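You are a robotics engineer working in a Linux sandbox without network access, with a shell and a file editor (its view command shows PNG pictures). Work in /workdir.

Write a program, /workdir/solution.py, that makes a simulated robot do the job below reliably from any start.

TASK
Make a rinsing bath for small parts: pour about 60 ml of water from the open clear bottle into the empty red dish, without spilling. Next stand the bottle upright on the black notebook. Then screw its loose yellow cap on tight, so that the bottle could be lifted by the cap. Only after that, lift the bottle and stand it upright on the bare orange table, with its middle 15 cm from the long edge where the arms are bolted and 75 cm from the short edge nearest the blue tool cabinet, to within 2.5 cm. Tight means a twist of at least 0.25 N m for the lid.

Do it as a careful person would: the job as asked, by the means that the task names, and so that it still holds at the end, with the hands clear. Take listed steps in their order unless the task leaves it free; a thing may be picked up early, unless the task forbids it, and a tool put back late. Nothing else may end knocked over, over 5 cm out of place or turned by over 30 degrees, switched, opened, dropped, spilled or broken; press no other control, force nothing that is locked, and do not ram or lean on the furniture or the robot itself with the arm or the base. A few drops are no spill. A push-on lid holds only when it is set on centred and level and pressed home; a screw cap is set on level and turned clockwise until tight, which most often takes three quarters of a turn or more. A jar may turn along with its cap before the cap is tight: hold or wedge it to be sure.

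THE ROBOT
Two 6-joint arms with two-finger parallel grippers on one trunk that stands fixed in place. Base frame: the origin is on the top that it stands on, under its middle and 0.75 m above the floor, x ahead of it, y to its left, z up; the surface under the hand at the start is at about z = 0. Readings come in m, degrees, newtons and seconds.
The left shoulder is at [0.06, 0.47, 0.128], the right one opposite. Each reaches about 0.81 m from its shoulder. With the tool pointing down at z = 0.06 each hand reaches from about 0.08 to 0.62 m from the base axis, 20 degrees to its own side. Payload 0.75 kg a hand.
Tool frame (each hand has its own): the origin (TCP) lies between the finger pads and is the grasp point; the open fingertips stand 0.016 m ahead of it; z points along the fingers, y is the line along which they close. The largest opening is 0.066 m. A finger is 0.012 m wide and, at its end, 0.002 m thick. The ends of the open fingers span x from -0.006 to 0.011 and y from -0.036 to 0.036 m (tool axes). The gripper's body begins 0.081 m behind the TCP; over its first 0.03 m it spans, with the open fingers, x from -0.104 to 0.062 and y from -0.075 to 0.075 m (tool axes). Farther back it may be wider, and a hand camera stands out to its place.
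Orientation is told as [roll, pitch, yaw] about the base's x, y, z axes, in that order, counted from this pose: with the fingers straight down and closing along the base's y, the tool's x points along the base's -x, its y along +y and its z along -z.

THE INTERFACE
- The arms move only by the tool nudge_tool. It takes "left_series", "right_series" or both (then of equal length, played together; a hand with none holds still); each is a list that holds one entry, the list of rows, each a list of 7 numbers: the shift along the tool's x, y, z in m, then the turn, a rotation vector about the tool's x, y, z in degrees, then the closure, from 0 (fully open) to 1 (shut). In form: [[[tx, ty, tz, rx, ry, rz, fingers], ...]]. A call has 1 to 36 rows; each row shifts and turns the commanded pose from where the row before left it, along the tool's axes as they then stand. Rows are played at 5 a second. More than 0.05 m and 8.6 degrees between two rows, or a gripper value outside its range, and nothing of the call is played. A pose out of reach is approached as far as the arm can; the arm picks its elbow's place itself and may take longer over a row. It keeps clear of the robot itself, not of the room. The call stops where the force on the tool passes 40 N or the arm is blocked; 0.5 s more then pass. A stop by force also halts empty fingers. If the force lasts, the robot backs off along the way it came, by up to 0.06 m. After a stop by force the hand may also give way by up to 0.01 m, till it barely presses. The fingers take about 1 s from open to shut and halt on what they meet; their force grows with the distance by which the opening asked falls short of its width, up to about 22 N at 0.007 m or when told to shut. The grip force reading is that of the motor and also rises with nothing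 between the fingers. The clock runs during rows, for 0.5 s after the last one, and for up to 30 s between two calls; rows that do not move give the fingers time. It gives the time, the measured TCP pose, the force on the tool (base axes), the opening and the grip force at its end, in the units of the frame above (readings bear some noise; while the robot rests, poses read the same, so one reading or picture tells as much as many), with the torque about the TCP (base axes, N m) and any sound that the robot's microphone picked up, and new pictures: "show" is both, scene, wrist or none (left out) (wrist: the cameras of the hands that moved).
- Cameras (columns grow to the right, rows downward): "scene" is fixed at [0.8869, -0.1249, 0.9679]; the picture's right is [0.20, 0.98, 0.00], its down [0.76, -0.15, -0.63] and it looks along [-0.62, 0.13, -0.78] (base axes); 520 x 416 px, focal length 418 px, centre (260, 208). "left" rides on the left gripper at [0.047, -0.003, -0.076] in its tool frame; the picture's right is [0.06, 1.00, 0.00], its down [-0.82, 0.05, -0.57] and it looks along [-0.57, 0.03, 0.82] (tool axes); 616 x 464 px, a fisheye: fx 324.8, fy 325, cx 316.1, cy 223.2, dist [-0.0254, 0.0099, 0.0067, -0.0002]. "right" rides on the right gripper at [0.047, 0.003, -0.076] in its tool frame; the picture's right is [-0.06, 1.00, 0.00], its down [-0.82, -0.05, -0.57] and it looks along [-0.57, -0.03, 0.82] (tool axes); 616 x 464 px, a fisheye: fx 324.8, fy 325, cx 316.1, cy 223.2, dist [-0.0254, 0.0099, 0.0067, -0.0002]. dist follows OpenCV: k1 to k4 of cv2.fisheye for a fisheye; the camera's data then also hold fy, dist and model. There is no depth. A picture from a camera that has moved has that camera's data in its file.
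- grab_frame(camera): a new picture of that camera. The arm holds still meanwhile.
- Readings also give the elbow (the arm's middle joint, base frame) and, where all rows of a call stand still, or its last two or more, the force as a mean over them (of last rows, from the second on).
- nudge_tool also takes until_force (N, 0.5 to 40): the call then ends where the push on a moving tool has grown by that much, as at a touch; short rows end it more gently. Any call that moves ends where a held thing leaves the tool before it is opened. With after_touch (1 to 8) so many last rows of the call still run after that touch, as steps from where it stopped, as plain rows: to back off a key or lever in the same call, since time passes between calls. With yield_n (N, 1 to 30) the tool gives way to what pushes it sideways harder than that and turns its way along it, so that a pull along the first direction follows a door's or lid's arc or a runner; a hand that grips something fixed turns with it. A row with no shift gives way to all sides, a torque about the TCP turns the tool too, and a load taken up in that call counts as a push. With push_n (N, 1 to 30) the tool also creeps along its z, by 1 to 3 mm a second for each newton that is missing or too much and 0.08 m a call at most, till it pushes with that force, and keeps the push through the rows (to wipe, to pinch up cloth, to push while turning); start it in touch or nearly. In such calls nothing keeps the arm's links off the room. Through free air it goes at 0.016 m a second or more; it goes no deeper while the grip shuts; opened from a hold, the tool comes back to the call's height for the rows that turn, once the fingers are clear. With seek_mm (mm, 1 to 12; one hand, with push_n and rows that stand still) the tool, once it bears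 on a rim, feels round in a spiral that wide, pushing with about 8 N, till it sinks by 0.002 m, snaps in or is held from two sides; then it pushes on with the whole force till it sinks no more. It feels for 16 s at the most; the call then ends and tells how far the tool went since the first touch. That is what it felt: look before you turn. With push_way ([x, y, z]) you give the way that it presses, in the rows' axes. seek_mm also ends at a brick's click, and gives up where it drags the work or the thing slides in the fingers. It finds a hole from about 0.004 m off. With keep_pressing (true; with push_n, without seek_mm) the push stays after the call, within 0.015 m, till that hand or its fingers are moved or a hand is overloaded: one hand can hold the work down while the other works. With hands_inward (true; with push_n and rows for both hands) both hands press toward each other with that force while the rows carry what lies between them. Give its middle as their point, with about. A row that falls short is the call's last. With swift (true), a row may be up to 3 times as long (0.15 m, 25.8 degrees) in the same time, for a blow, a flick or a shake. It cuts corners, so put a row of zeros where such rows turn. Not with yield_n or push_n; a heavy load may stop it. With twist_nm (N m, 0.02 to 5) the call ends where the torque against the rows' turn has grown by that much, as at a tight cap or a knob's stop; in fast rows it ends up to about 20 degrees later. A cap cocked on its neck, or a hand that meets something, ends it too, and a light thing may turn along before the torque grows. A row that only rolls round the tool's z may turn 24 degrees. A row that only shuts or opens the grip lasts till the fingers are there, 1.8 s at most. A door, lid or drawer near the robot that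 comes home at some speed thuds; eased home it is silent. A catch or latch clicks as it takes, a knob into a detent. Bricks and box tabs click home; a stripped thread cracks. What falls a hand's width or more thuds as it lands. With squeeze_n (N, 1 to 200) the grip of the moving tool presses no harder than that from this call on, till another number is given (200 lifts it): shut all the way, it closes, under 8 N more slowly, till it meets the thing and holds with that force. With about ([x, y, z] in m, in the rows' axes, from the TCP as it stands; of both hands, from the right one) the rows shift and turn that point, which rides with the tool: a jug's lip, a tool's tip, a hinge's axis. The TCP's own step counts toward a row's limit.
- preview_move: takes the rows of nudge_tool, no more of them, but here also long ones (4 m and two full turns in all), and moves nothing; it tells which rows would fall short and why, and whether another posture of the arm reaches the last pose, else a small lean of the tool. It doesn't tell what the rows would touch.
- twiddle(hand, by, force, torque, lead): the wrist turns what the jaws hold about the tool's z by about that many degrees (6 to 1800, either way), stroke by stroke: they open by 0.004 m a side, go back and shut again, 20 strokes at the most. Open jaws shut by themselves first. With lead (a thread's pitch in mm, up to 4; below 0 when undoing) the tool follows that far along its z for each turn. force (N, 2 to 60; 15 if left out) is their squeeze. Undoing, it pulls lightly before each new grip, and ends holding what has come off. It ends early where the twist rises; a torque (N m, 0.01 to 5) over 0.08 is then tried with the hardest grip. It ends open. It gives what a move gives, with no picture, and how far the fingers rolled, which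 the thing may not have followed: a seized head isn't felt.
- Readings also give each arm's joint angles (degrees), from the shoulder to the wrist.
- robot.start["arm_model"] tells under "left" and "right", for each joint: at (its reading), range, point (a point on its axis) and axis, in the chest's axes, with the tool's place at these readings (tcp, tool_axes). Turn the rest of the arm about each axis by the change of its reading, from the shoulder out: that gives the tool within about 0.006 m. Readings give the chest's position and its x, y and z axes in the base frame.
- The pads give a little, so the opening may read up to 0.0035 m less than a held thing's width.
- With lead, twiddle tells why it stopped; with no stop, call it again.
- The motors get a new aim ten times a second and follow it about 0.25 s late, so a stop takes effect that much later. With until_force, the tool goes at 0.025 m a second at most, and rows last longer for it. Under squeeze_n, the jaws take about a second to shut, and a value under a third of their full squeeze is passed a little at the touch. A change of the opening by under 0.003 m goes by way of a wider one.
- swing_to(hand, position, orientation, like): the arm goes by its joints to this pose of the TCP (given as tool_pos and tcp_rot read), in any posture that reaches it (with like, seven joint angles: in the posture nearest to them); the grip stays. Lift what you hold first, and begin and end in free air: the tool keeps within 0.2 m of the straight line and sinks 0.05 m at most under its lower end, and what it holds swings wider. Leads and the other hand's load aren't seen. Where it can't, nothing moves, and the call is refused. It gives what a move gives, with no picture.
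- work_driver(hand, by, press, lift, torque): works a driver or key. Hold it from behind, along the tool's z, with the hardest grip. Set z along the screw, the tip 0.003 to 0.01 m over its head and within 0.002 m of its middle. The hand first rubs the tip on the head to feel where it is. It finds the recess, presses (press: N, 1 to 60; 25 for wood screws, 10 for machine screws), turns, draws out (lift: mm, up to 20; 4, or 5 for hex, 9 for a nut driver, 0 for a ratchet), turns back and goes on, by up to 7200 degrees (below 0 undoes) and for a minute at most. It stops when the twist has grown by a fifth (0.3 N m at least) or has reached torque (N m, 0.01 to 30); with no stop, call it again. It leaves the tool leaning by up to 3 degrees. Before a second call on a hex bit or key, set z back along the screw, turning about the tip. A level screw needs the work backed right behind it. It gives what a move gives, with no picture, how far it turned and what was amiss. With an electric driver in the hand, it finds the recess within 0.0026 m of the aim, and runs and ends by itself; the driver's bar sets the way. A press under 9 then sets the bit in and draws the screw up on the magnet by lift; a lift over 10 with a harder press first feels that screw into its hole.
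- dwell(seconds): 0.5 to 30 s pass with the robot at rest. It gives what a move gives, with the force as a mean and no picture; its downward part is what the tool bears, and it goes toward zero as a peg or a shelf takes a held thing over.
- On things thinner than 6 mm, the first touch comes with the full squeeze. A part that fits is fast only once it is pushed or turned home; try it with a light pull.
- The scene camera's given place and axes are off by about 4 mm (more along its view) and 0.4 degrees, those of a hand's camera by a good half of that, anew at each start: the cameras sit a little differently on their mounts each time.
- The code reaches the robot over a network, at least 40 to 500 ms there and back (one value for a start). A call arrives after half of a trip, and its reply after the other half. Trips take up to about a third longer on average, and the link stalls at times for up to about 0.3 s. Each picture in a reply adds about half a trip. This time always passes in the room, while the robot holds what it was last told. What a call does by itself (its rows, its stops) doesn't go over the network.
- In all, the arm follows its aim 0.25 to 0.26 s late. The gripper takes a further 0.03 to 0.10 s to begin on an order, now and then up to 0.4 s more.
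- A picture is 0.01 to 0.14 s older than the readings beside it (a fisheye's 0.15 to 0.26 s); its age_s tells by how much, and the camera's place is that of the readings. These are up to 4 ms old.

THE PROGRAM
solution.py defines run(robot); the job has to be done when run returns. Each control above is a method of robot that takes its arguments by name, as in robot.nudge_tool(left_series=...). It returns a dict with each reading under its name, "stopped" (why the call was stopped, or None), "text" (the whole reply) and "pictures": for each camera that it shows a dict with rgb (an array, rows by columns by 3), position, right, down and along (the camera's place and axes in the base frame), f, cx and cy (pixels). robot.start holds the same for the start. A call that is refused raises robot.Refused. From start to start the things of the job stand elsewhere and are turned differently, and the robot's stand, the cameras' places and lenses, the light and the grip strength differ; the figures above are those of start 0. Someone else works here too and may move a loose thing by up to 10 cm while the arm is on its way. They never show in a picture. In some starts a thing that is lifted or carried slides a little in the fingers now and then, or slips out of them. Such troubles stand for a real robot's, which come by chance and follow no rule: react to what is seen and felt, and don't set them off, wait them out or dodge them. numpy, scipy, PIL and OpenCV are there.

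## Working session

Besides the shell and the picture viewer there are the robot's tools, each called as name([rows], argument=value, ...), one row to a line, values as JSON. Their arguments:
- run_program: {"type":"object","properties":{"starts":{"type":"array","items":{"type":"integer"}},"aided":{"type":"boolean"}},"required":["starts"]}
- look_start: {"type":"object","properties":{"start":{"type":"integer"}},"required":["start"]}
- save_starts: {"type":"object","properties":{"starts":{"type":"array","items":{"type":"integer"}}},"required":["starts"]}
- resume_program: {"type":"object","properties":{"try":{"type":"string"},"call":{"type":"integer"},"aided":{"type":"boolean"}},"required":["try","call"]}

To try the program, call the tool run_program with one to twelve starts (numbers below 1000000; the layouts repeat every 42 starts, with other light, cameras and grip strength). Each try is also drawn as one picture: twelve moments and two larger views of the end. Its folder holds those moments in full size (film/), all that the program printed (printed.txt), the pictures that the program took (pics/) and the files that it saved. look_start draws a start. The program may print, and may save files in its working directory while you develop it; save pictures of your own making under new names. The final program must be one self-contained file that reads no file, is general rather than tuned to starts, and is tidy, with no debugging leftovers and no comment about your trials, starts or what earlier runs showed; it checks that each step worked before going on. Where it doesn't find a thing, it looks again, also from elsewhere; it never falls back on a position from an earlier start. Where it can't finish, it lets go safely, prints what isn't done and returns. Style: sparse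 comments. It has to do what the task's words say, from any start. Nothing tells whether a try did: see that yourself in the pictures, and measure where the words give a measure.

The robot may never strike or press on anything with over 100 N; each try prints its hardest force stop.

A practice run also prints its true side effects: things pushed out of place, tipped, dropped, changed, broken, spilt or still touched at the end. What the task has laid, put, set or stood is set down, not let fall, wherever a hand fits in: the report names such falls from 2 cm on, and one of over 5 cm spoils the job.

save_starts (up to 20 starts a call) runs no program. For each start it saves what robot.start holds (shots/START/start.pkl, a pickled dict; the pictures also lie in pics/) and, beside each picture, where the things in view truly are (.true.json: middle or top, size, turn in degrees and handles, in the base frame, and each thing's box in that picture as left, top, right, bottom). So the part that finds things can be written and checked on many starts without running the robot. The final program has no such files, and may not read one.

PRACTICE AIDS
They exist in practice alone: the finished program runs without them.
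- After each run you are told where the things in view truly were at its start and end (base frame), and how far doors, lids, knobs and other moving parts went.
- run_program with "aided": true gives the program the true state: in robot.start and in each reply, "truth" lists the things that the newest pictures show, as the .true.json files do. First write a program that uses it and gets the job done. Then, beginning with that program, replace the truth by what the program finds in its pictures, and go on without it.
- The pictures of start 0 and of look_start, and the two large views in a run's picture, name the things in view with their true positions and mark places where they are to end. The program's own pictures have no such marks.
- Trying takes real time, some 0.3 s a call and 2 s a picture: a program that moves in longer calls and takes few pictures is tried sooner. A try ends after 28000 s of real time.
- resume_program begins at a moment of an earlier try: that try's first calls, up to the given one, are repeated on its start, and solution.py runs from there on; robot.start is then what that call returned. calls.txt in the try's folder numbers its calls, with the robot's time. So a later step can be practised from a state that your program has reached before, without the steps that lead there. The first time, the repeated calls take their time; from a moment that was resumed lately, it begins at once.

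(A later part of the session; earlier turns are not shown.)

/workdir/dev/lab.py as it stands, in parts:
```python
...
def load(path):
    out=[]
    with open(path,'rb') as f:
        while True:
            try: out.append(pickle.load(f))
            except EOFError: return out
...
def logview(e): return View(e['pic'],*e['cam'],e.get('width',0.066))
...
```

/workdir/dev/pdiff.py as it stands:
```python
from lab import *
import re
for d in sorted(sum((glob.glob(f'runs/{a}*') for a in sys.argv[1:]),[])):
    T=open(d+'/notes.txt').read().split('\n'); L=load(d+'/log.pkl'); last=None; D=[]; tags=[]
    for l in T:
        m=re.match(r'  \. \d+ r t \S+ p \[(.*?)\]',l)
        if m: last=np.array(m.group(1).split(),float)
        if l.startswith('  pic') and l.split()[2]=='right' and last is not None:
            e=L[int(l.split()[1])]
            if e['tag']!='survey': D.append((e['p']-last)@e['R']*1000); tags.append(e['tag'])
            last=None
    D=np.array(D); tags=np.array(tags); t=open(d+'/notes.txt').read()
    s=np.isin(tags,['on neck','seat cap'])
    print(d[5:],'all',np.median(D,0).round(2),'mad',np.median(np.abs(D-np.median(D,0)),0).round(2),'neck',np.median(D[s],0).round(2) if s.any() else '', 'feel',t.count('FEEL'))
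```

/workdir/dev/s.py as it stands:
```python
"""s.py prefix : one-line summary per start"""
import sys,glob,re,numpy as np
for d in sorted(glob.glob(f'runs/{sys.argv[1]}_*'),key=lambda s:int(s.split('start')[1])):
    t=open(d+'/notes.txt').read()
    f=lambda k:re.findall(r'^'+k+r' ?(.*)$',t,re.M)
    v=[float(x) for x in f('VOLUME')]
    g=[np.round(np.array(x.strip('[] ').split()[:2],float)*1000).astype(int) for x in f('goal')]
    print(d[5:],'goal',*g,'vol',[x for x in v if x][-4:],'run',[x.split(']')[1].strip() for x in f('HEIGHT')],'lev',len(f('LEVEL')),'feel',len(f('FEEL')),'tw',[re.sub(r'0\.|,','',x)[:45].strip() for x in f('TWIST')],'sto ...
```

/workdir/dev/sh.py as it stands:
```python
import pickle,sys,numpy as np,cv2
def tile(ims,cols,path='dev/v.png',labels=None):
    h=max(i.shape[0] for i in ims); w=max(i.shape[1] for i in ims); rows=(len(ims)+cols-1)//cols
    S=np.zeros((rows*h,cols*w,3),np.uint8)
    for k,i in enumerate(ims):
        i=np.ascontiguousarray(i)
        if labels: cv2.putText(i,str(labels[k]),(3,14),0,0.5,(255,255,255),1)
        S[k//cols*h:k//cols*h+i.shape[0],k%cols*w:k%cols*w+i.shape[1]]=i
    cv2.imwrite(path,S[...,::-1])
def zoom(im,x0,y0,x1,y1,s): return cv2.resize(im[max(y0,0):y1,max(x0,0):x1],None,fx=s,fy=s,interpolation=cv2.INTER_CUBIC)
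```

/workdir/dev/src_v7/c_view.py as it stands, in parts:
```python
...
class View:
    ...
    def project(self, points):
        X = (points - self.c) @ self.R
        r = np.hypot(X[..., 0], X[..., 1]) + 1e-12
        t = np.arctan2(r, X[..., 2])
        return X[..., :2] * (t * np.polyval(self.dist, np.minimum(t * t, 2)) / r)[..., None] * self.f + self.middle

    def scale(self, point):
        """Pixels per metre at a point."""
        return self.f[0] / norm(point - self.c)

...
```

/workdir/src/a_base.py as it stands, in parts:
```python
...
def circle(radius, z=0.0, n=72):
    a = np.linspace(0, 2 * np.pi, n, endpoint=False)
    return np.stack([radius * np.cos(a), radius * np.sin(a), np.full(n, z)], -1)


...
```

run_program(starts=[235,236,237,218,116,104,128,238,239,240,241,242], aided=true)

```text
start 235: the program ran to its end; ended at 507 s after 330 calls; force stops 0; side effects: none; picture: runs/049_start235/film.png
truly, at the start (base frame, m): water bottle middle [0.058, -0.171, 0.107], turned 75.0 degrees; red parts dish middle [0.18, -0.308, 0.023], turned -90.0 degrees; notebook middle [0.374, -0.276, 0.013], turned -164.0 degrees; table front strip top [-0.01, 0.2, 0.0], turned -90.0 degrees; front port wheel middle [0.405, 0.426, 0.144], turned to -0.0 degrees (shut 0.0, open 360.0); mouse cord middle [0.337, 0.5, 0.006]; mouse scroll wheel middle [0.316, 0.294, 0.025], turned to 0.0 degrees (shut 0.0, open 360.0); green wire spool middle [0.522, 0.425, 0.056], turned -90.0 degrees; computer mouse middle [0.307, 0.263, 0.019], turned -106.0 degrees; rear port wheel middle [0.354, -0.04, 0.178], turned to -0.0 degrees (shut 0.0, open 360.0); small cutting mat middle [0.44, -0.226, 0.005], turned -89.0 degrees; pliers middle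 [0.239, -0.628, 0.008], turned -10.0 degrees; short cross screwdriver middle [0.646, -0.477, 0.017], turned -3.0 degrees; spool half middle [0.481, 0.235, 0.015], turned -90.0 degrees; pendant reverse key middle [0.256, 0.791, 0.033], slid to -0.0 (shut 0.0, open 0.002); lid middle [0.03, -0.25, 0.007], turned -90.0 degrees
truly, at the end (base frame, m): water bottle middle [0.001, -0.19, 0.107], turned 1.0 degrees; red parts dish middle [0.18, -0.307, 0.023], turned -90.0 degrees; notebook middle [0.374, -0.276, 0.013], turned -165.0 degrees; table front strip top [-0.01, 0.2, 0.0], turned -90.0 degrees; front port wheel middle [0.405, 0.426, 0.144], turned to -0.0 degrees (shut 0.0, open 360.0); mouse cord middle [0.337, 0.5, 0.006]; mouse scroll wheel middle [0.316, 0.294, 0.025], turned to 0.0 degrees (shut 0.0, open 360.0); green wire spool middle [0.522, 0.425, 0.056], turned -90.0 degrees; rear port wheel middle [0.354, -0.04, 0.178], turned to -0.0 degrees (shut 0.0, open 360.0); lid middle [0.001, -0.19, 0.21], turned 92.0 degrees; small cutting mat middle [0.44, -0.226, 0.005], turned -89.0 degrees; computer mouse middle [0.307, 0.263, 0.019], turned -106.0 degrees; pliers middle [0.239, -0.628, 0.008], turned -10.0 degrees; spool half middle [0.481, 0.235, 0.015], turned -90.0 degrees; short cross screwdriver middle [0.646, -0.477, 0.017], turned -3.0 degrees; large cutting mat middle [0.575, -0.209, 0.002], turned -89.0 degrees
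truly, parts that move: front port wheel turns from 0 (shut) to 360 (open) degrees: -0 at the start, -0 to -0 on the way, -0 at the end; mouse scroll wheel turns from 0 (shut) to 360 (open) degrees: 0 at the start, 0 to 0 on the way, 0 at the end; rear port wheel turns from 0 (shut) to 360 (open) degrees: -0 at the start, -0 to -0 on the way, -0 at the end; pendant reverse key slides from 0 (shut) to 2 (open) mm: -0 at the start, -0 to -0 on the way, -0 at the end; battery isolator knob turns from 0 (shut) to 90 (open) degrees: 90 at the start, 90 to 90 on the way, 90 at the end; red stop button slides from 0 (shut) to 6 (open) mm: 0 at the start, 0 to 0 on the way, 0 at the end
ok 57 -18 0.395

start 236: the program ran to its end; ended at 593 s after 372 calls; force stops 0; side effects: none; picture: runs/049_start236/film.png
truly, at the start (base frame, m): water bottle middle [0.107, -0.104, 0.107], turned -44.0 degrees; red parts dish middle [0.23, -0.358, 0.023], turned -90.0 degrees; notebook middle [0.418, -0.374, 0.013], turned 91.0 degrees; table front strip top [0.04, 0.15, 0.0], turned -90.0 degrees; front port wheel middle [0.455, 0.376, 0.144], turned to -0.0 degrees (shut 0.0, open 360.0); mouse cord middle [0.387, 0.45, 0.006]; mouse scroll wheel middle [0.365, 0.244, 0.025], turned to 0.0 degrees (shut 0.0, open 360.0); pliers middle [0.289, -0.678, 0.008], turned -10.0 degrees; green wire spool middle [0.572, 0.375, 0.056], turned -90.0 degrees; rear port wheel middle [0.404, -0.09, 0.178], turned to -0.0 degrees (shut 0.0, open 360.0); pendant reverse key middle [0.306, 0.741, 0.033], slid to -0.0 (shut 0.0, open 0.002); small cutting mat middle [0.49, -0.276, 0.005], turned -89.0 degrees; computer mouse middle [0.357, 0.213, 0.019], turned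 -106.0 degrees; lid middle [0.08, -0.3, 0.007], turned -90.0 degrees; pendant power knob middle [0.259, 0.764, 0.037], turned to 0.0 degrees (shut 0.0, open 90.0); pendant spin key middle [0.302, 0.77, 0.033], slid to -0.0 (shut 0.0, open 0.002)
truly, at the end (base frame, m): water bottle middle [0.052, -0.258, 0.107], turned -132.0 degrees; red parts dish middle [0.23, -0.357, 0.023], turned -90.0 degrees; notebook middle [0.418, -0.374, 0.013], turned 90.0 degrees; table front strip top [0.04, 0.15, 0.0], turned -90.0 degrees; front port wheel middle [0.455, 0.376, 0.144], turned to -0.0 degrees (shut 0.0, open 360.0); lid middle [0.052, -0.258, 0.21], turned 82.0 degrees; mouse cord middle [0.387, 0.45, 0.006]; mouse scroll wheel middle [0.365, 0.244, 0.025], turned to 0.0 degrees (shut 0.0, open 360.0); green wire spool middle [0.572, 0.375, 0.056], turned -90.0 degrees; pliers middle [0.289, -0.678, 0.008], turned -10.0 degrees; rear port wheel middle [0.404, -0.09, 0.178], turned to -0.0 degrees (shut 0.0, open 360.0); computer mouse middle [0.357, 0.213, 0.019], turned -106.0 degrees; small cutting mat middle [0.49, -0.276, 0.005], turned -89.0 degrees; radio pendant middle [0.327, 0.774, 0.015], turned -82.0 degrees; pendant forward key middle [0.298, 0.8, 0.033], slid to -0.0 (shut 0.0, open 0.002); marker pen middle [0.27, -0.755, 0.009], turned -6.0 degrees
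truly, parts that move: front port wheel turns from 0 (shut) to 360 (open) degrees: -0 at the start, -0 to -0 on the way, -0 at the end; mouse scroll wheel turns from 0 (shut) to 360 (open) degrees: 0 at the start, 0 to 0 on the way, 0 at the end; rear port wheel turns from 0 (shut) to 360 (open) degrees: -0 at the start, -0 to -0 on the way, -0 at the end; pendant reverse key slides from 0 (shut) to 2 (open) mm: -0 at the start, -0 to -0 on the way, -0 at the end; pendant power knob turns from 0 (shut) to 90 (open) degrees: 0 at the start, 0 to 0 on the way, 0 at the end; pendant spin key slides from 0 (shut) to 2 (open) mm: -0 at the start, -0 to -0 on the way, -0 at the end; pendant forward key slides from 0 (shut) to 2 (open) mm: -0 at the start, -0 to -0 on the way, -0 at the end
ok 60 -18 0.34

start 237: the program ran to its end; ended at 524 s after 360 calls; force stops 0; side effects: none; picture: runs/049_start237/film.png
truly, at the start (base frame, m): water bottle middle [0.032, -0.217, 0.107], turned 4.0 degrees; red parts dish middle [0.23, -0.357, 0.023], turned -90.0 degrees; notebook middle [0.408, -0.284, 0.013], turned 69.0 degrees; table front strip top [0.04, 0.15, 0.0], turned -90.0 degrees; front port wheel middle [0.455, 0.376, 0.144], turned to -0.0 degrees (shut 0.0, open 360.0); mouse cord middle [0.387, 0.45, 0.006]; mouse scroll wheel middle [0.365, 0.244, 0.025], turned to 0.0 degrees (shut 0.0, open 360.0); small cutting mat middle [0.49, -0.276, 0.005], turned -89.0 degrees; pliers middle [0.29, -0.678, 0.008], turned -10.0 degrees; rear port wheel middle [0.404, -0.09, 0.178], turned to -0.0 degrees (shut 0.0, open 360.0); pendant reverse key middle [0.306, 0.741, 0.033], slid to -0.0 (shut 0.0, open 0.002); computer mouse middle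 [0.357, 0.213, 0.019], turned -106.0 degrees; pendant power knob middle [0.258, 0.764, 0.037], turned to 0.0 degrees (shut 0.0, open 90.0); pendant spin key middle [0.302, 0.77, 0.033], slid to -0.0 (shut 0.0, open 0.002); radio pendant middle [0.327, 0.774, 0.015], turned -82.0 degrees; short cross screwdriver middle [0.696, -0.527, 0.017], turned -3.0 degrees
truly, at the end (base frame, m): water bottle middle [0.055, -0.249, 0.107], turned -74.0 degrees; red parts dish middle [0.23, -0.357, 0.023], turned -90.0 degrees; notebook middle [0.409, -0.283, 0.013], turned 69.0 degrees; table front strip top [0.04, 0.15, 0.0], turned -90.0 degrees; mouse cord middle [0.387, 0.45, 0.006]; lid middle [0.055, -0.249, 0.21], turned 94.0 degrees; mouse scroll wheel middle [0.365, 0.244, 0.025], turned to 0.0 degrees (shut 0.0, open 360.0); small cutting mat middle [0.49, -0.276, 0.005], turned -89.0 degrees; rear port wheel middle [0.404, -0.09, 0.178], turned to -0.0 degrees (shut 0.0, open 360.0); pliers middle [0.29, -0.678, 0.008], turned -10.0 degrees; computer mouse middle [0.357, 0.213, 0.019], turned -106.0 degrees; short cross screwdriver middle [0.696, -0.527, 0.017], turned -3.0 degrees; marker pen middle [0.27, -0.755, 0.009], turned -6.0 degrees; medium flat screwdriver middle [0.71, -0.557, 0.017], turned -2.0 degrees
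truly, parts that move: front port wheel turns from 0 (shut) to 360 (open) degrees: -0 at the start, -0 to -0 on the way, -0 at the end; mouse scroll wheel turns from 0 (shut) to 360 (open) degrees: 0 at the start, 0 to 0 on the way, 0 at the end; rear port wheel turns from 0 (shut) to 360 (open) degrees: -0 at the start, -0 to -0 on the way, -0 at the end; pendant reverse key slides from 0 (shut) to 2 (open) mm: -0 at the start, -0 to -0 on the way, -0 at the end; pendant power knob turns from 0 (shut) to 90 (open) degrees: 0 at the start, 0 to 0 on the way, 0 at the end; pendant spin key slides from 0 (shut) to 2 (open) mm: -0 at the start, -0 to -0 on the way, -0 at the end; pendant forward key slides from 0 (shut) to 2 (open) mm: -0 at the start, -0 to -0 on the way, -0 at the end; battery isolator knob turns from 0 (shut) to 90 (open) degrees: 90 at the start, 90 to 90 on the way, 90 at the end
* take cap the pictures of a thing under the hand disagree
ok 62 -18 0.365

start 218: the program ran to its end; ended at 497 s after 361 calls; force stops 0; side effects: none; picture: runs/049_start218/film.png
truly, at the start (base frame, m): water bottle middle [0.109, -0.211, 0.107], turned 18.0 degrees; red parts dish middle [0.23, -0.358, 0.023], turned -90.0 degrees; notebook middle [0.399, -0.236, 0.013], turned -62.0 degrees; table front strip top [0.04, 0.15, 0.0], turned -90.0 degrees; front port wheel middle [0.455, 0.376, 0.144], turned to -0.0 degrees (shut 0.0, open 360.0); mouse cord middle [0.387, 0.45, 0.006]; rear port wheel middle [0.404, -0.09, 0.178], turned to -0.0 degrees (shut 0.0, open 360.0); mouse scroll wheel middle [0.365, 0.244, 0.025], turned to 0.0 degrees (shut 0.0, open 360.0); green wire spool middle [0.572, 0.375, 0.056], turned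 -90.0 degrees; pendant reverse key middle [0.306, 0.741, 0.033], slid to -0.0 (shut 0.0, open 0.002); small cutting mat middle [0.49, -0.276, 0.005], turned -89.0 degrees; lid middle [0.08, -0.3, 0.007], turned -90.0 degrees; computer mouse middle [0.357, 0.213, 0.019], turned -106.0 degrees; pendant power knob middle [0.259, 0.764, 0.037], turned to 0.0 degrees (shut 0.0, open 90.0); pendant spin key middle [0.302, 0.77, 0.033], slid to -0.0 (shut 0.0, open 0.002); pliers middle [0.289, -0.678, 0.008], turned -10.0 degrees
truly, at the end (base frame, m): water bottle middle [0.049, -0.258, 0.107], turned -60.0 degrees; red parts dish middle [0.23, -0.357, 0.023], turned -90.0 degrees; notebook middle [0.399, -0.236, 0.013], turned -62.0 degrees; table front strip top [0.04, 0.15, 0.0], turned -90.0 degrees; front port wheel middle [0.455, 0.376, 0.144], turned to -0.0 degrees (shut 0.0, open 360.0); lid middle [0.049, -0.258, 0.21], turned 91.0 degrees; mouse cord middle [0.387, 0.45, 0.006]; rear port wheel middle [0.404, -0.09, 0.178], turned to -0.0 degrees (shut 0.0, open 360.0); green wire spool middle [0.572, 0.375, 0.056], turned -90.0 degrees; small cutting mat middle [0.49, -0.276, 0.005], turned -89.0 degrees; computer mouse middle [0.357, 0.213, 0.019], turned -106.0 degrees
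truly, parts that move: front port wheel turns from 0 (shut) to 360 (open) degrees: -0 at the start, -0 to -0 on the way, -0 at the end; rear port wheel turns from 0 (shut) to 360 (open) degrees: -0 at the start, -0 to -0 on the way, -0 at the end; mouse scroll wheel turns from 0 (shut) to 360 (open) degrees: 0 at the start, 0 to 0 on the way, 0 at the end; pendant reverse key slides from 0 (shut) to 2 (open) mm: -0 at the start, -0 to -0 on the way, -0 at the end; pendant power knob turns from 0 (shut) to 90 (open) degrees: 0 at the start, 0 to 0 on the way, 0 at the end; pendant spin key slides from 0 (shut) to 2 (open) mm: -0 at the start, -0 to -0 on the way, -0 at the end; red stop button slides from 0 (shut) to 6 (open) mm: 0 at the start, 0 to 0 on the way, 0 at the end; battery isolator knob turns from 0 (shut) to 90 (open) degrees: 90 at the start, 90 to 90 on the way, 90 at the end
ok 61 -18 0.37

start 116: the program ran to its end; ended at 561 s after 355 calls; force stops 0; side effects: none; picture: runs/049_start116/film.png
truly, at the start (base frame, m): water bottle middle [0.072, -0.136, 0.107], turned -141.0 degrees; red parts dish middle [0.18, -0.308, 0.023], turned -90.0 degrees; notebook middle [0.419, -0.362, 0.013], turned -85.0 degrees; table front strip top [-0.01, 0.2, 0.0], turned -90.0 degrees; front port wheel middle [0.405, 0.426, 0.144], turned to -0.0 degrees (shut 0.0, open 360.0); rear port wheel middle [0.354, -0.04, 0.178], turned to -0.0 degrees (shut 0.0, open 360.0); mouse cord middle [0.337, 0.5, 0.006]; mouse scroll wheel middle [0.316, 0.294, 0.025], turned to 0.0 degrees (shut 0.0, open 360.0); small cutting mat middle [0.44, -0.226, 0.005], turned -89.0 degrees; computer mouse middle [0.307, 0.263, 0.019], turned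 -106.0 degrees; lid middle [0.03, -0.25, 0.007], turned -90.0 degrees; spool half middle [0.481, 0.235, 0.015], turned -90.0 degrees; pendant reverse key middle [0.256, 0.791, 0.033], slid to -0.0 (shut 0.0, open 0.002); large cutting mat middle [0.575, -0.209, 0.002], turned -89.0 degrees
truly, at the end (base frame, m): water bottle middle [0.0, -0.207, 0.107], turned 151.0 degrees; red parts dish middle [0.18, -0.307, 0.023], turned -90.0 degrees; notebook middle [0.419, -0.362, 0.013], turned -86.0 degrees; table front strip top [-0.01, 0.2, 0.0], turned -90.0 degrees; front port wheel middle [0.405, 0.426, 0.144], turned to -0.0 degrees (shut 0.0, open 360.0); rear port wheel middle [0.354, -0.04, 0.178], turned to -0.0 degrees (shut 0.0, open 360.0); mouse cord middle [0.337, 0.5, 0.006]; lid middle [0.0, -0.207, 0.21], turned 99.0 degrees; small cutting mat middle [0.44, -0.226, 0.005], turned -89.0 degrees; mouse scroll wheel middle [0.316, 0.294, 0.025], turned to 0.0 degrees (shut 0.0, open 360.0); computer mouse middle [0.307, 0.263, 0.019], turned -106.0 degrees; large cutting mat middle [0.575, -0.209, 0.002], turned -89.0 degrees; spool half middle [0.481, 0.235, 0.015], turned -90.0 degrees
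truly, parts that move: front port wheel turns from 0 (shut) to 360 (open) degrees: -0 at the start, -0 to -0 on the way, -0 at the end; rear port wheel turns from 0 (shut) to 360 (open) degrees: -0 at the start, -0 to -0 on the way, -0 at the end; mouse scroll wheel turns from 0 (shut) to 360 (open) degrees: 0 at the start, 0 to 0 on the way, 0 at the end; pendant reverse key slides from 0 (shut) to 2 (open) mm: -0 at the start, -0 to -0 on the way, -0 at the end; red stop button slides from 0 (shut) to 6 (open) mm: 0 at the start, 0 to 0 on the way, 0 at the end; drill chuck turns from 0 (shut) to 360 (open) degrees: -0 at the start, -0 to -0 on the way, -0 at the end
ok 63 -18 0.375

start 104: the program ran to its end; ended at 497 s after 312 calls; force stops 0; side effects: none; picture: runs/049_start104/film.png
truly, at the start (base frame, m): water bottle middle [0.041, -0.103, 0.107], turned -51.0 degrees; red parts dish middle [0.18, -0.308, 0.023], turned -90.0 degrees; notebook middle [0.341, -0.371, 0.013], turned -105.0 degrees; table front strip top [-0.01, 0.2, 0.0], turned -90.0 degrees; front port wheel middle [0.405, 0.426, 0.144], turned to -0.0 degrees (shut 0.0, open 360.0); rear port wheel middle [0.354, -0.04, 0.178], turned to -0.0 degrees (shut 0.0, open 360.0); mouse cord middle [0.337, 0.5, 0.006]; mouse scroll wheel middle [0.316, 0.294, 0.025], turned to 0.0 degrees (shut 0.0, open 360.0); green wire spool middle [0.522, 0.425, 0.056], turned -90.0 degrees; small cutting mat middle [0.44, -0.226, 0.005], turned -89.0 degrees; computer mouse middle [0.307, 0.263, 0.019], turned -106.0 degrees; lid middle [0.03, -0.25, 0.007], turned -90.0 degrees; deck screw middle [0.559, 0.038, 0.347], turned -90.0 degrees; pendant reverse key middle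 [0.256, 0.791, 0.033], slid to -0.0 (shut 0.0, open 0.002); spool half middle [0.481, 0.235, 0.015], turned -90.0 degrees; large cutting mat middle [0.575, -0.209, 0.002], turned -89.0 degrees
truly, at the end (base frame, m): water bottle middle [0.003, -0.198, 0.107], turned -128.0 degrees; red parts dish middle [0.18, -0.307, 0.023], turned -90.0 degrees; notebook middle [0.342, -0.37, 0.013], turned -105.0 degrees; table front strip top [-0.01, 0.2, 0.0], turned -90.0 degrees; front port wheel middle [0.405, 0.426, 0.144], turned to -0.0 degrees (shut 0.0, open 360.0); rear port wheel middle [0.354, -0.04, 0.178], turned to -0.0 degrees (shut 0.0, open 360.0); lid middle [0.003, -0.198, 0.21], turned 93.0 degrees; mouse cord middle [0.337, 0.5, 0.006]; mouse scroll wheel middle [0.316, 0.294, 0.025], turned to 0.0 degrees (shut 0.0, open 360.0); green wire spool middle [0.522, 0.425, 0.056], turned -90.0 degrees; small cutting mat middle [0.44, -0.226, 0.005], turned -89.0 degrees; computer mouse middle [0.307, 0.263, 0.019], turned -106.0 degrees; deck screw middle [0.56, 0.038, 0.347], turned -90.0 degrees; large cutting mat middle [0.575, -0.209, 0.002], turned -89.0 degrees; spool half middle [0.481, 0.235, 0.015], turned -90.0 degrees
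truly, parts that move: front port wheel turns from 0 (shut) to 360 (open) degrees: -0 at the start, -0 to -0 on the way, -0 at the end; rear port wheel turns from 0 (shut) to 360 (open) degrees: -0 at the start, -0 to -0 on the way, -0 at the end; mouse scroll wheel turns from 0 (shut) to 360 (open) degrees: 0 at the start, 0 to 0 on the way, 0 at the end; pendant reverse key slides from 0 (shut) to 2 (open) mm: -0 at the start, -0 to -0 on the way, -0 at the end
ok 61 -18 0.355

start 128: the program ran to its end; ended at 532 s after 355 calls; force stops 0; side effects: none; picture: runs/049_start128/film.png
truly, at the start (base frame, m): water bottle middle [0.059, -0.169, 0.107], turned 93.0 degrees; red parts dish middle [0.23, -0.307, 0.023], turned -90.0 degrees; notebook middle [0.399, -0.361, 0.013], turned 7.0 degrees; table front strip top [0.04, 0.2, 0.0], turned -90.0 degrees; front port wheel middle [0.455, 0.426, 0.144], turned to -0.0 degrees (shut 0.0, open 360.0); mouse cord middle [0.387, 0.5, 0.006]; mouse scroll wheel middle [0.365, 0.294, 0.025], turned to 0.0 degrees (shut 0.0, open 360.0); pliers middle [0.29, -0.628, 0.008], turned -10.0 degrees; computer mouse middle [0.357, 0.263, 0.019], turned -106.0 degrees; green wire spool middle [0.572, 0.425, 0.056], turned -90.0 degrees; marker pen middle [0.27, -0.705, 0.009], turned -6.0 degrees; battery pack middle [0.47, -0.72, 0.024], turned -80.0 degrees; small cutting mat middle [0.49, -0.226, 0.005], turned -89.0 degrees; pendant reverse key middle [0.306, 0.791, 0.033], slid to -0.0 (shut 0.0, open 0.002); short cross screwdriver middle [0.696, -0.477, 0.017], turned -3.0 degrees; medium flat screwdriver middle [0.71, -0.507, 0.017], turned -3.0 degrees
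truly, at the end (base frame, m): water bottle middle [0.048, -0.189, 0.107], turned 29.0 degrees; red parts dish middle [0.23, -0.308, 0.023], turned -90.0 degrees; notebook middle [0.4, -0.361, 0.013], turned 6.0 degrees; table front strip top [0.04, 0.2, 0.0], turned -90.0 degrees; front port wheel middle [0.455, 0.426, 0.144], turned to -0.0 degrees (shut 0.0, open 360.0); mouse cord middle [0.387, 0.5, 0.006]; mouse scroll wheel middle [0.365, 0.294, 0.025], turned to 0.0 degrees (shut 0.0, open 360.0); pliers middle [0.29, -0.628, 0.008], turned -10.0 degrees; computer mouse middle [0.357, 0.263, 0.019], turned -106.0 degrees; green wire spool middle [0.572, 0.425, 0.056], turned -90.0 degrees; small cutting mat middle [0.49, -0.226, 0.005], turned -88.0 degrees; marker pen middle [0.27, -0.705, 0.009], turned -6.0 degrees; lid middle [0.048, -0.189, 0.21], turned 109.0 degrees; battery pack middle [0.47, -0.72, 0.024], turned -80.0 degrees; short cross screwdriver middle [0.696, -0.477, 0.017], turned -2.0 degrees; rear port wheel middle [0.404, -0.04, 0.178], turned to -0.0 degrees (shut 0.0, open 360.0)
truly, parts that move: front port wheel turns from 0 (shut) to 360 (open) degrees: -0 at the start, -0 to -0 on the way, -0 at the end; mouse scroll wheel turns from 0 (shut) to 360 (open) degrees: 0 at the start, 0 to 0 on the way, 0 at the end; pendant reverse key slides from 0 (shut) to 2 (open) mm: -0 at the start, -0 to -0 on the way, -0 at the end; rear port wheel turns from 0 (shut) to 360 (open) degrees: -0 at the start, -0 to -0 on the way, -0 at the end
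* take bottle the bottle has slid in the fingers
ok 62 -18 0.325

start 238: the program ran to its end; ended at 533 s after 320 calls; force stops 0; side effects: none; picture: runs/049_start238/film.png
truly, at the start (base frame, m): water bottle middle [0.003, -0.165, 0.107], turned -86.0 degrees; red parts dish middle [0.18, -0.308, 0.023], turned -90.0 degrees; notebook middle [0.385, -0.196, 0.013], turned -149.0 degrees; table front strip top [-0.01, 0.2, 0.0], turned -90.0 degrees; front port wheel middle [0.405, 0.426, 0.144], turned to -0.0 degrees (shut 0.0, open 360.0); rear port wheel middle [0.354, -0.04, 0.178], turned to -0.0 degrees (shut 0.0, open 360.0); mouse cord middle [0.337, 0.5, 0.006]; green wire spool middle [0.522, 0.425, 0.056], turned -90.0 degrees; mouse scroll wheel middle [0.316, 0.294, 0.025], turned to 0.0 degrees (shut 0.0, open 360.0); computer mouse middle [0.307, 0.263, 0.019], turned -106.0 degrees; small cutting mat middle [0.44, -0.226, 0.005], turned -89.0 degrees; lid middle [0.03, -0.25, 0.007], turned -90.0 degrees
truly, at the end (base frame, m): water bottle middle [0.001, -0.206, 0.107], turned -172.0 degrees; red parts dish middle [0.18, -0.307, 0.023], turned -90.0 degrees; notebook middle [0.386, -0.195, 0.013], turned -150.0 degrees; table front strip top [-0.01, 0.2, 0.0], turned -90.0 degrees; front port wheel middle [0.405, 0.426, 0.144], turned to -0.0 degrees (shut 0.0, open 360.0); rear port wheel middle [0.354, -0.04, 0.178], turned to -0.0 degrees (shut 0.0, open 360.0); lid middle [0.001, -0.206, 0.21], turned 95.0 degrees; mouse cord middle [0.337, 0.5, 0.006]; green wire spool middle [0.522, 0.425, 0.056], turned -90.0 degrees; mouse scroll wheel middle [0.316, 0.294, 0.025], turned to 0.0 degrees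 (shut 0.0, open 360.0); small cutting mat middle [0.44, -0.226, 0.005], turned -89.0 degrees; computer mouse middle [0.307, 0.263, 0.019], turned -106.0 degrees
truly, parts that move: front port wheel turns from 0 (shut) to 360 (open) degrees: -0 at the start, -0 to -0 on the way, -0 at the end; rear port wheel turns from 0 (shut) to 360 (open) degrees: -0 at the start, -0 to -0 on the way, -0 at the end; mouse scroll wheel turns from 0 (shut) to 360 (open) degrees: 0 at the start, 0 to 0 on the way, 0 at the end; red stop button slides from 0 (shut) to 6 (open) mm: 0 at the start, 0 to 0 on the way, 0 at the end; battery isolator knob turns from 0 (shut) to 90 (open) degrees: 90 at the start, 90 to 90 on the way, 90 at the end
ok 63 -18 0.425

start 239: the program ran to its end; ended at 447 s after 309 calls; force stops 0; side effects: none; picture: runs/049_start239/film.png
truly, at the start (base frame, m): water bottle middle [0.057, -0.117, 0.107], turned 2.0 degrees; red parts dish middle [0.23, -0.357, 0.023], turned -90.0 degrees; notebook middle [0.403, -0.275, 0.013], turned -74.0 degrees; table front strip top [0.04, 0.15, 0.0], turned -90.0 degrees; front port wheel middle [0.455, 0.376, 0.144], turned to -0.0 degrees (shut 0.0, open 360.0); mouse cord middle [0.387, 0.45, 0.006]; rear port wheel middle [0.404, -0.09, 0.178], turned to -0.0 degrees (shut 0.0, open 360.0); mouse scroll wheel middle [0.365, 0.244, 0.025], turned to 0.0 degrees (shut 0.0, open 360.0); green wire spool middle [0.572, 0.375, 0.056], turned -90.0 degrees; pendant reverse key middle [0.306, 0.741, 0.033], slid to -0.0 (shut 0.0, open 0.002); computer mouse middle [0.357, 0.213, 0.019], turned -106.0 degrees; small cutting mat middle [0.49, -0.276, 0.005], turned -89.0 degrees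; lid middle [0.08, -0.3, 0.007], turned -90.0 degrees; pliers middle [0.29, -0.678, 0.008], turned -10.0 degrees; pendant power knob middle [0.258, 0.764, 0.037], turned to 0.0 degrees (shut 0.0, open 90.0); pendant spin key middle [0.302, 0.77, 0.033], slid to -0.0 (shut 0.0, open 0.002)
truly, at the end (base frame, m): water bottle middle [0.055, -0.253, 0.107], turned -92.0 degrees; red parts dish middle [0.23, -0.357, 0.023], turned -90.0 degrees; notebook middle [0.404, -0.275, 0.013], turned -74.0 degrees; table front strip top [0.04, 0.15, 0.0], turned -90.0 degrees; front port wheel middle [0.455, 0.376, 0.144], turned to -0.0 degrees (shut 0.0, open 360.0); lid middle [0.055, -0.253, 0.21], turned 95.0 degrees; mouse cord middle [0.387, 0.45, 0.006]; rear port wheel middle [0.404, -0.09, 0.178], turned to -0.0 degrees (shut 0.0, open 360.0); green wire spool middle [0.572, 0.375, 0.056], turned -90.0 degrees; small cutting mat middle [0.49, -0.276, 0.005], turned -89.0 degrees; computer mouse middle [0.357, 0.213, 0.019], turned -106.0 degrees; pliers middle [0.29, -0.678, 0.008], turned -10.0 degrees
truly, parts that move: front port wheel turns from 0 (shut) to 360 (open) degrees: -0 at the start, -0 to -0 on the way, -0 at the end; rear port wheel turns from 0 (shut) to 360 (open) degrees: -0 at the start, -0 to -0 on the way, -0 at the end; mouse scroll wheel turns from 0 (shut) to 360 (open) degrees: 0 at the start, 0 to 0 on the way, 0 at the end; pendant reverse key slides from 0 (shut) to 2 (open) mm: -0 at the start, -0 to -0 on the way, -0 at the end; pendant power knob turns from 0 (shut) to 90 (open) degrees: 0 at the start, 0 to 0 on the way, 0 at the end; pendant spin key slides from 0 (shut) to 2 (open) mm: -0 at the start, -0 to -0 on the way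, -0 at the end; battery isolator knob turns from 0 (shut) to 90 (open) degrees: 90 at the start, 90 to 90 on the way, 90 at the end; red stop button slides from 0 (shut) to 6 (open) mm: 0 at the start, 0 to 0 on the way, 0 at the end
ok 56 -18 0.39

start 240: the program ran to its end; ended at 488 s after 345 calls; force stops 0; side effects: none; picture: runs/049_start240/film.png
truly, at the start (base frame, m): water bottle middle [0.096, -0.1, 0.107], turned -55.0 degrees; red parts dish middle [0.307, -0.329, 0.023], turned -81.0 degrees; notebook middle [0.481, -0.341, 0.013], turned -93.0 degrees; table front strip top [0.04, 0.15, 0.0], turned -90.0 degrees; front port wheel middle [0.455, 0.376, 0.144], turned to -0.0 degrees (shut 0.0, open 360.0); rear port wheel middle [0.404, -0.09, 0.178], turned to -0.0 degrees (shut 0.0, open 360.0); mouse cord middle [0.387, 0.45, 0.006]; small cutting mat middle [0.49, -0.276, 0.005], turned -89.0 degrees; mouse scroll wheel middle [0.365, 0.244, 0.025], turned to 0.0 degrees (shut 0.0, open 360.0); pendant reverse key middle [0.306, 0.741, 0.033], slid to -0.0 (shut 0.0, open 0.002); computer mouse middle [0.357, 0.213, 0.019], turned -106.0 degrees; pendant power knob middle [0.259, 0.764, 0.037], turned to 0.0 degrees (shut 0.0, open 90.0); pendant spin key middle [0.302, 0.77, 0.033], slid to -0.0 (shut 0.0, open 0.002); lid middle [0.08, -0.3, 0.007], turned -90.0 degrees; radio pendant middle [0.327, 0.774, 0.015], turned -82.0 degrees; pliers middle [0.289, -0.678, 0.008], turned -10.0 degrees
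truly, at the end (base frame, m): water bottle middle [0.054, -0.249, 0.107], turned -168.0 degrees; red parts dish middle [0.307, -0.329, 0.023], turned -81.0 degrees; notebook middle [0.482, -0.341, 0.013], turned -94.0 degrees; table front strip top [0.04, 0.15, 0.0], turned -90.0 degrees; front port wheel middle [0.455, 0.376, 0.144], turned to -0.0 degrees (shut 0.0, open 360.0); rear port wheel middle [0.404, -0.09, 0.178], turned to -0.0 degrees (shut 0.0, open 360.0); lid middle [0.054, -0.249, 0.21], turned 50.0 degrees; mouse cord middle [0.387, 0.45, 0.006]; small cutting mat middle [0.49, -0.276, 0.005], turned -89.0 degrees; mouse scroll wheel middle [0.365, 0.244, 0.025], turned to 0.0 degrees (shut 0.0, open 360.0); computer mouse middle [0.357, 0.213, 0.019], turned -106.0 degrees; radio pendant middle [0.327, 0.774, 0.015], turned -82.0 degrees; large cutting mat middle [0.625, -0.259, 0.002], turned -89.0 degrees; pliers middle [0.289, -0.678, 0.008], turned -10.0 degrees
truly, parts that move: front port wheel turns from 0 (shut) to 360 (open) degrees: -0 at the start, -0 to -0 on the way, -0 at the end; rear port wheel turns from 0 (shut) to 360 (open) degrees: -0 at the start, -0 to -0 on the way, -0 at the end; mouse scroll wheel turns from 0 (shut) to 360 (open) degrees: 0 at the start, 0 to 0 on the way, 0 at the end; pendant reverse key slides from 0 (shut) to 2 (open) mm: -0 at the start, -0 to -0 on the way, -0 at the end; pendant power knob turns from 0 (shut) to 90 (open) degrees: 0 at the start, 0 to 0 on the way, 0 at the end; pendant spin key slides from 0 (shut) to 2 (open) mm: -0 at the start, -0 to -0 on the way, -0 at the end; pendant forward key slides from 0 (shut) to 2 (open) mm: -0 at the start, -0 to -0 on the way, -0 at the end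; drill chuck turns from 0 (shut) to 360 (open) degrees: -0 at the start, -0 to -0 on the way, -0 at the end
ok 56 20 0.34

start 241: the program ran to its end; ended at 547 s after 342 calls; force stops 0; side effects: none; picture: runs/049_start241/film.png
truly, at the start (base frame, m): water bottle middle [0.075, -0.12, 0.107], turned 133.0 degrees; red parts dish middle [0.23, -0.358, 0.023], turned -90.0 degrees; notebook middle [0.48, -0.343, 0.013], turned 150.0 degrees; table front strip top [0.04, 0.15, 0.0], turned -90.0 degrees; front port wheel middle [0.455, 0.376, 0.144], turned to -0.0 degrees (shut 0.0, open 360.0); mouse cord middle [0.387, 0.45, 0.006]; rear port wheel middle [0.404, -0.09, 0.178], turned to -0.0 degrees (shut 0.0, open 360.0); small cutting mat middle [0.49, -0.276, 0.005], turned -89.0 degrees; mouse scroll wheel middle [0.365, 0.244, 0.025], turned to 0.0 degrees (shut 0.0, open 360.0); green wire spool middle [0.572, 0.375, 0.056], turned -90.0 degrees; pendant reverse key middle [0.306, 0.741, 0.033], slid to -0.0 (shut 0.0, open 0.002); computer mouse middle [0.357, 0.213, 0.019], turned -106.0 degrees; pliers middle [0.289, -0.678, 0.008], turned -10.0 degrees; pendant power knob middle [0.259, 0.764, 0.037], turned to 0.0 degrees (shut 0.0, open 90.0); pendant spin key middle [0.302, 0.77, 0.033], slid to -0.0 (shut 0.0, open 0.002); radio pendant middle [0.327, 0.774, 0.015], turned -82.0 degrees
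truly, at the end (base frame, m): water bottle middle [0.055, -0.255, 0.107], turned 102.0 degrees; red parts dish middle [0.23, -0.357, 0.023], turned -90.0 degrees; notebook middle [0.48, -0.343, 0.013], turned 150.0 degrees; table front strip top [0.04, 0.15, 0.0], turned -90.0 degrees; front port wheel middle [0.455, 0.376, 0.144], turned to -0.0 degrees (shut 0.0, open 360.0); mouse cord middle [0.387, 0.45, 0.006]; lid middle [0.055, -0.255, 0.21], turned 138.0 degrees; rear port wheel middle [0.404, -0.09, 0.178], turned to -0.0 degrees (shut 0.0, open 360.0); small cutting mat middle [0.49, -0.276, 0.005], turned -89.0 degrees; mouse scroll wheel middle [0.365, 0.244, 0.025], turned to 0.0 degrees (shut 0.0, open 360.0); green wire spool middle [0.572, 0.375, 0.056], turned -90.0 degrees; computer mouse middle [0.357, 0.213, 0.019], turned -106.0 degrees; pliers middle [0.289, -0.678, 0.008], turned -10.0 degrees; large cutting mat middle [0.625, -0.259, 0.002], turned -89.0 degrees; short cross screwdriver middle [0.696, -0.527, 0.017], turned -3.0 degrees
truly, parts that move: front port wheel turns from 0 (shut) to 360 (open) degrees: -0 at the start, -0 to -0 on the way, -0 at the end; rear port wheel turns from 0 (shut) to 360 (open) degrees: -0 at the start, -0 to -0 on the way, -0 at the end; mouse scroll wheel turns from 0 (shut) to 360 (open) degrees: 0 at the start, 0 to 0 on the way, 0 at the end; pendant reverse key slides from 0 (shut) to 2 (open) mm: -0 at the start, -0 to -0 on the way, -0 at the end; pendant power knob turns from 0 (shut) to 90 (open) degrees: 0 at the start, 0 to 0 on the way, 0 at the end; pendant spin key slides from 0 (shut) to 2 (open) mm: -0 at the start, -0 to -0 on the way, -0 at the end; pendant forward key slides from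 0 (shut) to 2 (open) mm: -0 at the start, -0 to -0 on the way, -0 at the end; drill chuck turns from 0 (shut) to 360 (open) degrees: -0 at the start, -0 to -0 on the way, -0 at the end
* take bottle the bottle has slid in the fingers
ok 61 -18 0.33

start 242: the program ran to its end; ended at 531 s after 314 calls; force stops 0; side effects: none; picture: runs/049_start242/film.png
truly, at the start (base frame, m): water bottle middle [0.072, -0.136, 0.107], turned -141.0 degrees; red parts dish middle [0.18, -0.308, 0.023], turned -90.0 degrees; notebook middle [0.419, -0.362, 0.013], turned -85.0 degrees; table front strip top [-0.01, 0.2, 0.0], turned -90.0 degrees; front port wheel middle [0.405, 0.426, 0.144], turned to -0.0 degrees (shut 0.0, open 360.0); rear port wheel middle [0.354, -0.04, 0.178], turned to -0.0 degrees (shut 0.0, open 360.0); mouse cord middle [0.337, 0.5, 0.006]; mouse scroll wheel middle [0.316, 0.294, 0.025], turned to 0.0 degrees (shut 0.0, open 360.0); computer mouse middle [0.307, 0.263, 0.019], turned -106.0 degrees; small cutting mat middle [0.44, -0.226, 0.005], turned -89.0 degrees; lid middle [0.03, -0.25, 0.007], turned -90.0 degrees
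truly, at the end (base frame, m): water bottle middle [0.004, -0.212, 0.107], turned 126.0 degrees; red parts dish middle [0.18, -0.307, 0.023], turned -90.0 degrees; notebook middle [0.42, -0.362, 0.013], turned -86.0 degrees; table front strip top [-0.01, 0.2, 0.0], turned -90.0 degrees; front port wheel middle [0.405, 0.426, 0.144], turned to -0.0 degrees (shut 0.0, open 360.0); lid middle [0.004, -0.212, 0.21], turned 75.0 degrees; rear port wheel middle [0.354, -0.04, 0.178], turned to -0.0 degrees (shut 0.0, open 360.0); mouse cord middle [0.337, 0.5, 0.006]; mouse scroll wheel middle [0.316, 0.294, 0.025], turned to 0.0 degrees (shut 0.0, open 360.0); small cutting mat middle [0.44, -0.226, 0.005], turned -89.0 degrees; computer mouse middle [0.307, 0.263, 0.019], turned -106.0 degrees
truly, parts that move: front port wheel turns from 0 (shut) to 360 (open) degrees: -0 at the start, -0 to -0 on the way, -0 at the end; rear port wheel turns from 0 (shut) to 360 (open) degrees: -0 at the start, -0 to -0 on the way, -0 at the end; mouse scroll wheel turns from 0 (shut) to 360 (open) degrees: 0 at the start, 0 to 0 on the way, 0 at the end; red stop button slides from 0 (shut) to 6 (open) mm: 0 at the start, 0 to 0 on the way, 0 at the end; drill chuck turns from 0 (shut) to 360 (open) degrees: -0 at the start, -0 to -0 on the way, -0 at the end
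ok 58 -18 0.39
```

```bash
cd /workdir; python dev/s.py 049; python dev/pdiff.py 049; grep -h MOUNT runs/049_*/notes.txt; grep -nE "pinpoint|FAILED|    cap \[|==" runs/049_start237/notes.txt | sed -n 1,60p | cut -c1-150
```

```text
049_start104 goal [   1 -200] vol [16.2, 20.4, 54.3, 60.9] run ['3.1 0.09'] lev 0 feel 12 tw ['-18 [32 36 32 39]'] stops 0
049_start116 goal [ -13 -202] vol [22.9, 51.6, 63.0] run ['3.4 0.17'] lev 1 feel 19 tw ['-18 [32 38 37 37]'] stops 0
049_start128 goal [  52 -202] vol [22.7, 53.8, 62.4] run ['2.4 0.11'] lev 0 feel 12 tw ['-18 [29 35 3 35]'] stops 0
049_start218 goal [  48 -257] vol [29.9, 55.2, 61.1] run ['1.9 0.0'] lev 1 feel 15 tw ['-18 [31 38 36 35]'] stops 0
049_start235 goal [  11 -200] vol [28.0, 52.5, 54.5, 56.8] run ['4.0 0.09'] lev 0 feel 15 tw ['-18 [33 3 38 41]'] stops 0
049_start236 goal [  53 -252] vol [38.8, 46.4, 51.4, 60.3] run ['2.1 0.11'] lev 0 feel 20 tw ['-18 [33 35 26 38]'] stops 0
049_start237 goal [  51 -251] vol [26.9, 49.9, 53.9, 62.0] run ['3.5 0.18'] lev 0 feel 19 tw ['-18 [33 33 36 37]'] stops 0
049_start238 goal [  -9 -202] vol [25.2, 51.1, 62.7] run ['3.5 0.13'] lev 0 feel 15 tw ['-18 [42 41 41 44]'] stops 0
049_start239 goal [  49 -254] vol [32.7, 48.0, 56.2] run ['3.0 0.05'] lev 0 feel 13 tw ['-18 [31 35 38 4]'] stops 0
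049_start240 goal [  59 -250] vol [18.7, 46.0, 56.1] run ['1.9 0.07'] lev 0 feel 12 tw ['-18 [32 3 3 32]', '20 [29 33 35 24]'] stops 0
049_start241 goal [  53 -251] vol [19.2, 45.1, 50.9, 60.8] run ['3.0 0.07'] lev 0 feel 6 tw ['-18 [33 3 34 32]'] stops 0
049_start242 goal [ -12 -201] vol [38.2, 46.2, 57.8] run ['3.1 0.16'] lev 0 feel 13 tw ['-18 [39 39 37 32]'] stops 0
049_start104 all [-0.32 -0.04  0.21] mad [0.32 0.27 0.34] neck [-0.24 -0.11  0.02] feel 12
049_start116 all [-0.5   0.13  0.08] mad [0.43 0.38 0.36] neck [-0.53 -0.31 -0.15] feel 19
049_start128 all [-0.49  0.11  0.  ] mad [0.41 0.2  0.25] neck [-0.28  0.04 -0.19] feel 12
049_start218 all [-0.11  0.15  0.07] mad [0.53 0.38 0.21] neck [-0.48  0.38 -0.13] feel 15
049_start235 all [-0.28 -0.32  0.16] mad [0.4  0.34 0.39] neck [-0.1  -0.18  0.02] feel 15
049_start236 all [-0.12  0.02 -0.  ] mad [0.55 0.42 0.16] neck [-0.42  0.14 -0.12] feel 20
049_start237 all [-0.19 -0.18 -0.07] mad [0.53 0.36 0.15] neck [0.15 0.43 0.01] feel 19
049_start238 all [-0.19 -0.03  0.02] mad [0.43 0.28 0.28] neck [ 0.16 -0.04 -0.03] feel 15
049_start239 all [-0.32 -0.1   0.13] mad [0.35 0.21 0.2 ] neck [-0.28  0.23 -0.03] feel 13
049_start240 all [-0.24  0.13  0.07] mad [0.49 0.26 0.23] neck [-0.11 -0.56 -0.07] feel 12
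049_start241 all [-0.32 -0.03  0.06] mad [0.45 0.26 0.25] neck [-0.02 -0.21 -0.04] feel 6
049_start242 all [-0.17  0.07 -0.04] mad [0.5  0.32 0.24] neck [-0.14  0.16 -0.04] feel 13
MOUNT [ 47.17   2.93 -76.32] [-26.89 -28.55  90.15] [0.27 0.22 0.12]
MOUNT [ 47.15   2.88 -76.4 ] [-26.87 -28.46  90.18] [0.27 0.35 0.11]
MOUNT [ 47.34   2.91 -76.42] [-26.87 -28.54  90.27] [0.4  0.35 0.12]
MOUNT [ 47.27   2.71 -76.59] [-26.82 -28.5   90.16] [0.32 0.38 0.13]
MOUNT [ 46.93   2.86 -76.6 ] [-26.91 -28.6   90.15] [0.33 0.35 0.13]
MOUNT [ 47.29   2.66 -76.55] [-26.88 -28.51  90.16] [0.29 0.47 0.14]
MOUNT [ 47.26   2.67 -76.53] [-26.91 -28.59  90.15] [0.37 0.37 0.1 ]
MOUNT [ 46.97   2.93 -76.48] [-26.86 -28.53  90.16] [0.22 0.35 0.1 ]
MOUNT [ 47.06   2.71 -76.31] [-26.83 -28.55  90.17] [0.25 0.29 0.09]
MOUNT [ 47.2    3.   -76.55] [-26.96 -28.49  90.09] [0.36 0.34 0.14]
MOUNT [ 47.14   3.07 -76.44] [-26.85 -28.51  90.22] [0.39 0.35 0.11]
MOUNT [ 47.26   2.64 -76.39] [-26.91 -28.5   90.15] [0.31 0.42 0.12]
1:== survey
27:    cap [ 0.0673 -0.2924  0.    ] 1.0 1.0
34:    cap [ 0.0734 -0.3061  0.    ] 1.0 1.0
42:    cap [ 0.0716 -0.2984  0.    ] 1.0 1.0
49:    cap [ 0.069 -0.296  0.   ] 1.0 1.0
56:    cap [ 0.1218 -0.358   0.    ] 1.0 0.5
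63:    cap [ 0.1209 -0.3647  0.    ] 1.0 0.42
77:    cap [ 0.0809 -0.3013  0.    ] 1.0 1.0
84:    cap [ 0.0799 -0.3015  0.    ] 1.0 1.0
92:    cap [ 0.0814 -0.3017  0.    ] 1.0 1.0
99:    cap [ 0.0818 -0.3012  0.    ] 1.0 1.0
106:    cap [ 0.1326 -0.3676  0.    ] 1.0 0.49
113:    cap [ 0.1334 -0.3742  0.    ] 1.0 0.42
122:== locate notebook
127:== locate dish
132:== sight
142:== locate bottle
148:== take bottle
171:== pour
258:== notebook
292:== locate notebook
297:== locate bottle
304:== locate cap
308:    cap [ 0.1297 -0.3687  0.    ] 1.0 0.36
317:    cap [ 0.0762 -0.3016  0.    ] 1.0 1.0
318:== take cap
323:    cap [ 0.0793 -0.3019 -0.0023] 1.0 0.88
326:    cap [ 0.0815 -0.3016 -0.0113] 1.0 0.64
329:    cap [ 0.0794 -0.3027 -0.0013] 1.0 1.0
333:    cap [ 0.0794 -0.3022 -0.0018] 1.0 0.92
334:pinpoint [ 0.0795 -0.3022 -0.0049  0.0005 -0.0005] [0.0026]
335:FAILED the pictures of a thing under the hand disagree
337:== recover
340:== locate notebook
345:== locate bottle
352:== locate cap
360:    cap [ 0.0822 -0.3     0.    ] 0.65 1.0
361:== take cap
366:    cap [ 0.0792 -0.3019 -0.0031] 1.0 0.94
369:    cap [ 0.0793 -0.3022  0.0002] 1.0 1.0
374:    cap [ 0.0791 -0.3025 -0.0004] 1.0 1.0
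378:    cap [ 0.0791 -0.3018 -0.0022] 1.0 0.86
379:pinpoint [ 0.0793 -0.3024 -0.0008  0.0003 -0.0002] [0.0006]
388:    cap [ 0.0791 -0.3029  0.0003] 1.0 1.0
411:    cap [ 0.079  -0.303   0.0003] 0.88 0.92
422:    cap [ 0.0774 -0.3026  0.0007] 0.65 0.89
426:    cap [ 0.0787 -0.3077  0.0234] 0.67 0.83
429:== seat cap
433:    cap [ 0.446  -0.3007  0.2967] 0.67 0.96
449:pinpoint [ 0.4438 -0.2996  0.2176 -0.      0.    ] [0.0003]
450:== on neck
452:    cap [ 0.4436 -0.2983  0.2675] 0.67 0.92
505:== screw
534:== tighten
590:== locate cap
596:== take bottle
618:== carry
646:== locate cap
```

```bash
cd /workdir; sed -n 304,334p runs/049_start237/notes.txt | cut -c1-140 | grep -v "^  \. "; cat > dev/z1.py <<'E'
from lab import *
L=load('runs/049_start237/log.pkl')
idx=[i for i,e in enumerate(L) if e['tag'] in('locate cap','take cap')][:6]
ims=[]
for i in idx:
    e=L[i]; v=logview(e); im=np.ascontiguousarray(e['pic']['rgb']).copy()
    for p,c in (((0.13,-0.369,0.01),(0,255,0)),((0.079,-0.302,0.01),(0,255,255))):
        u=v.project(np.array(p)); cv2.circle(im,tuple(int(x) for x in u),int(0.028*v.scale(np.array(p))),c,1)
    ims.append(zoom(im,0,0,616,464,0.8))
tile(ims,3,labels=[str(i) for i in idx])
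E
python dev/z1.py
```

```text
== locate cap
  pic 39 right ('bottle', [0.444, -0.295, 0.125], -69.0, 0) ('lid', [0.08, -0.3, 0.007], -90.0, 0)
    cap search [ 0.125 -0.363  0.   ] 0.03
    cap [ 0.1297 -0.3687  0.    ] 1.0 0.36
    cap search [ 0.085 -0.304  0.   ] 0.02
  pic 40 right ('bottle', [0.444, -0.295, 0.125], -69.0, 0) ('lid', [0.08, -0.3, 0.007], -90.0, 0)
    cap search [ 0.134 -0.363  0.   ] 0.03
    cap search [ 0.082 -0.298  0.   ] 0.02
  pic 41 right ('bottle', [0.444, -0.295, 0.125], -69.0, 0) ('lid', [0.08, -0.3, 0.007], -90.0, 0)
    cap search [ 0.077 -0.303  0.   ] 0.07
    cap [ 0.0762 -0.3016  0.    ] 1.0 1.0
== take cap
  pic 42 right ('bottle', [0.444, -0.295, 0.125], -69.0, 0) ('lid', [0.08, -0.3, 0.007], -90.0, 0)
    cap search [ 0.0792 -0.2986  0.    ] 0.05
    cap [ 0.0793 -0.3019 -0.0023] 1.0 0.88
  pic 43 right ('bottle', [0.444, -0.295, 0.125], -69.0, 0) ('lid', [0.08, -0.3, 0.007], -90.0, 0)
    cap [ 0.0815 -0.3016 -0.0113] 1.0 0.64
  pic 44 right ('bottle', [0.444, -0.295, 0.125], -69.0, 0) ('lid', [0.08, -0.3, 0.007], -90.0, 0)
    cap [ 0.0794 -0.3027 -0.0013] 1.0 1.0
  pic 45 right ('bottle', [0.444, -0.295, 0.125], -69.0, 0) ('lid', [0.08, -0.3, 0.007], -90.0, 0)
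    cap [ 0.0794 -0.3022 -0.0018] 1.0 0.92
pinpoint [ 0.0795 -0.3022 -0.0049  0.0005 -0.0005] [0.0026]
```

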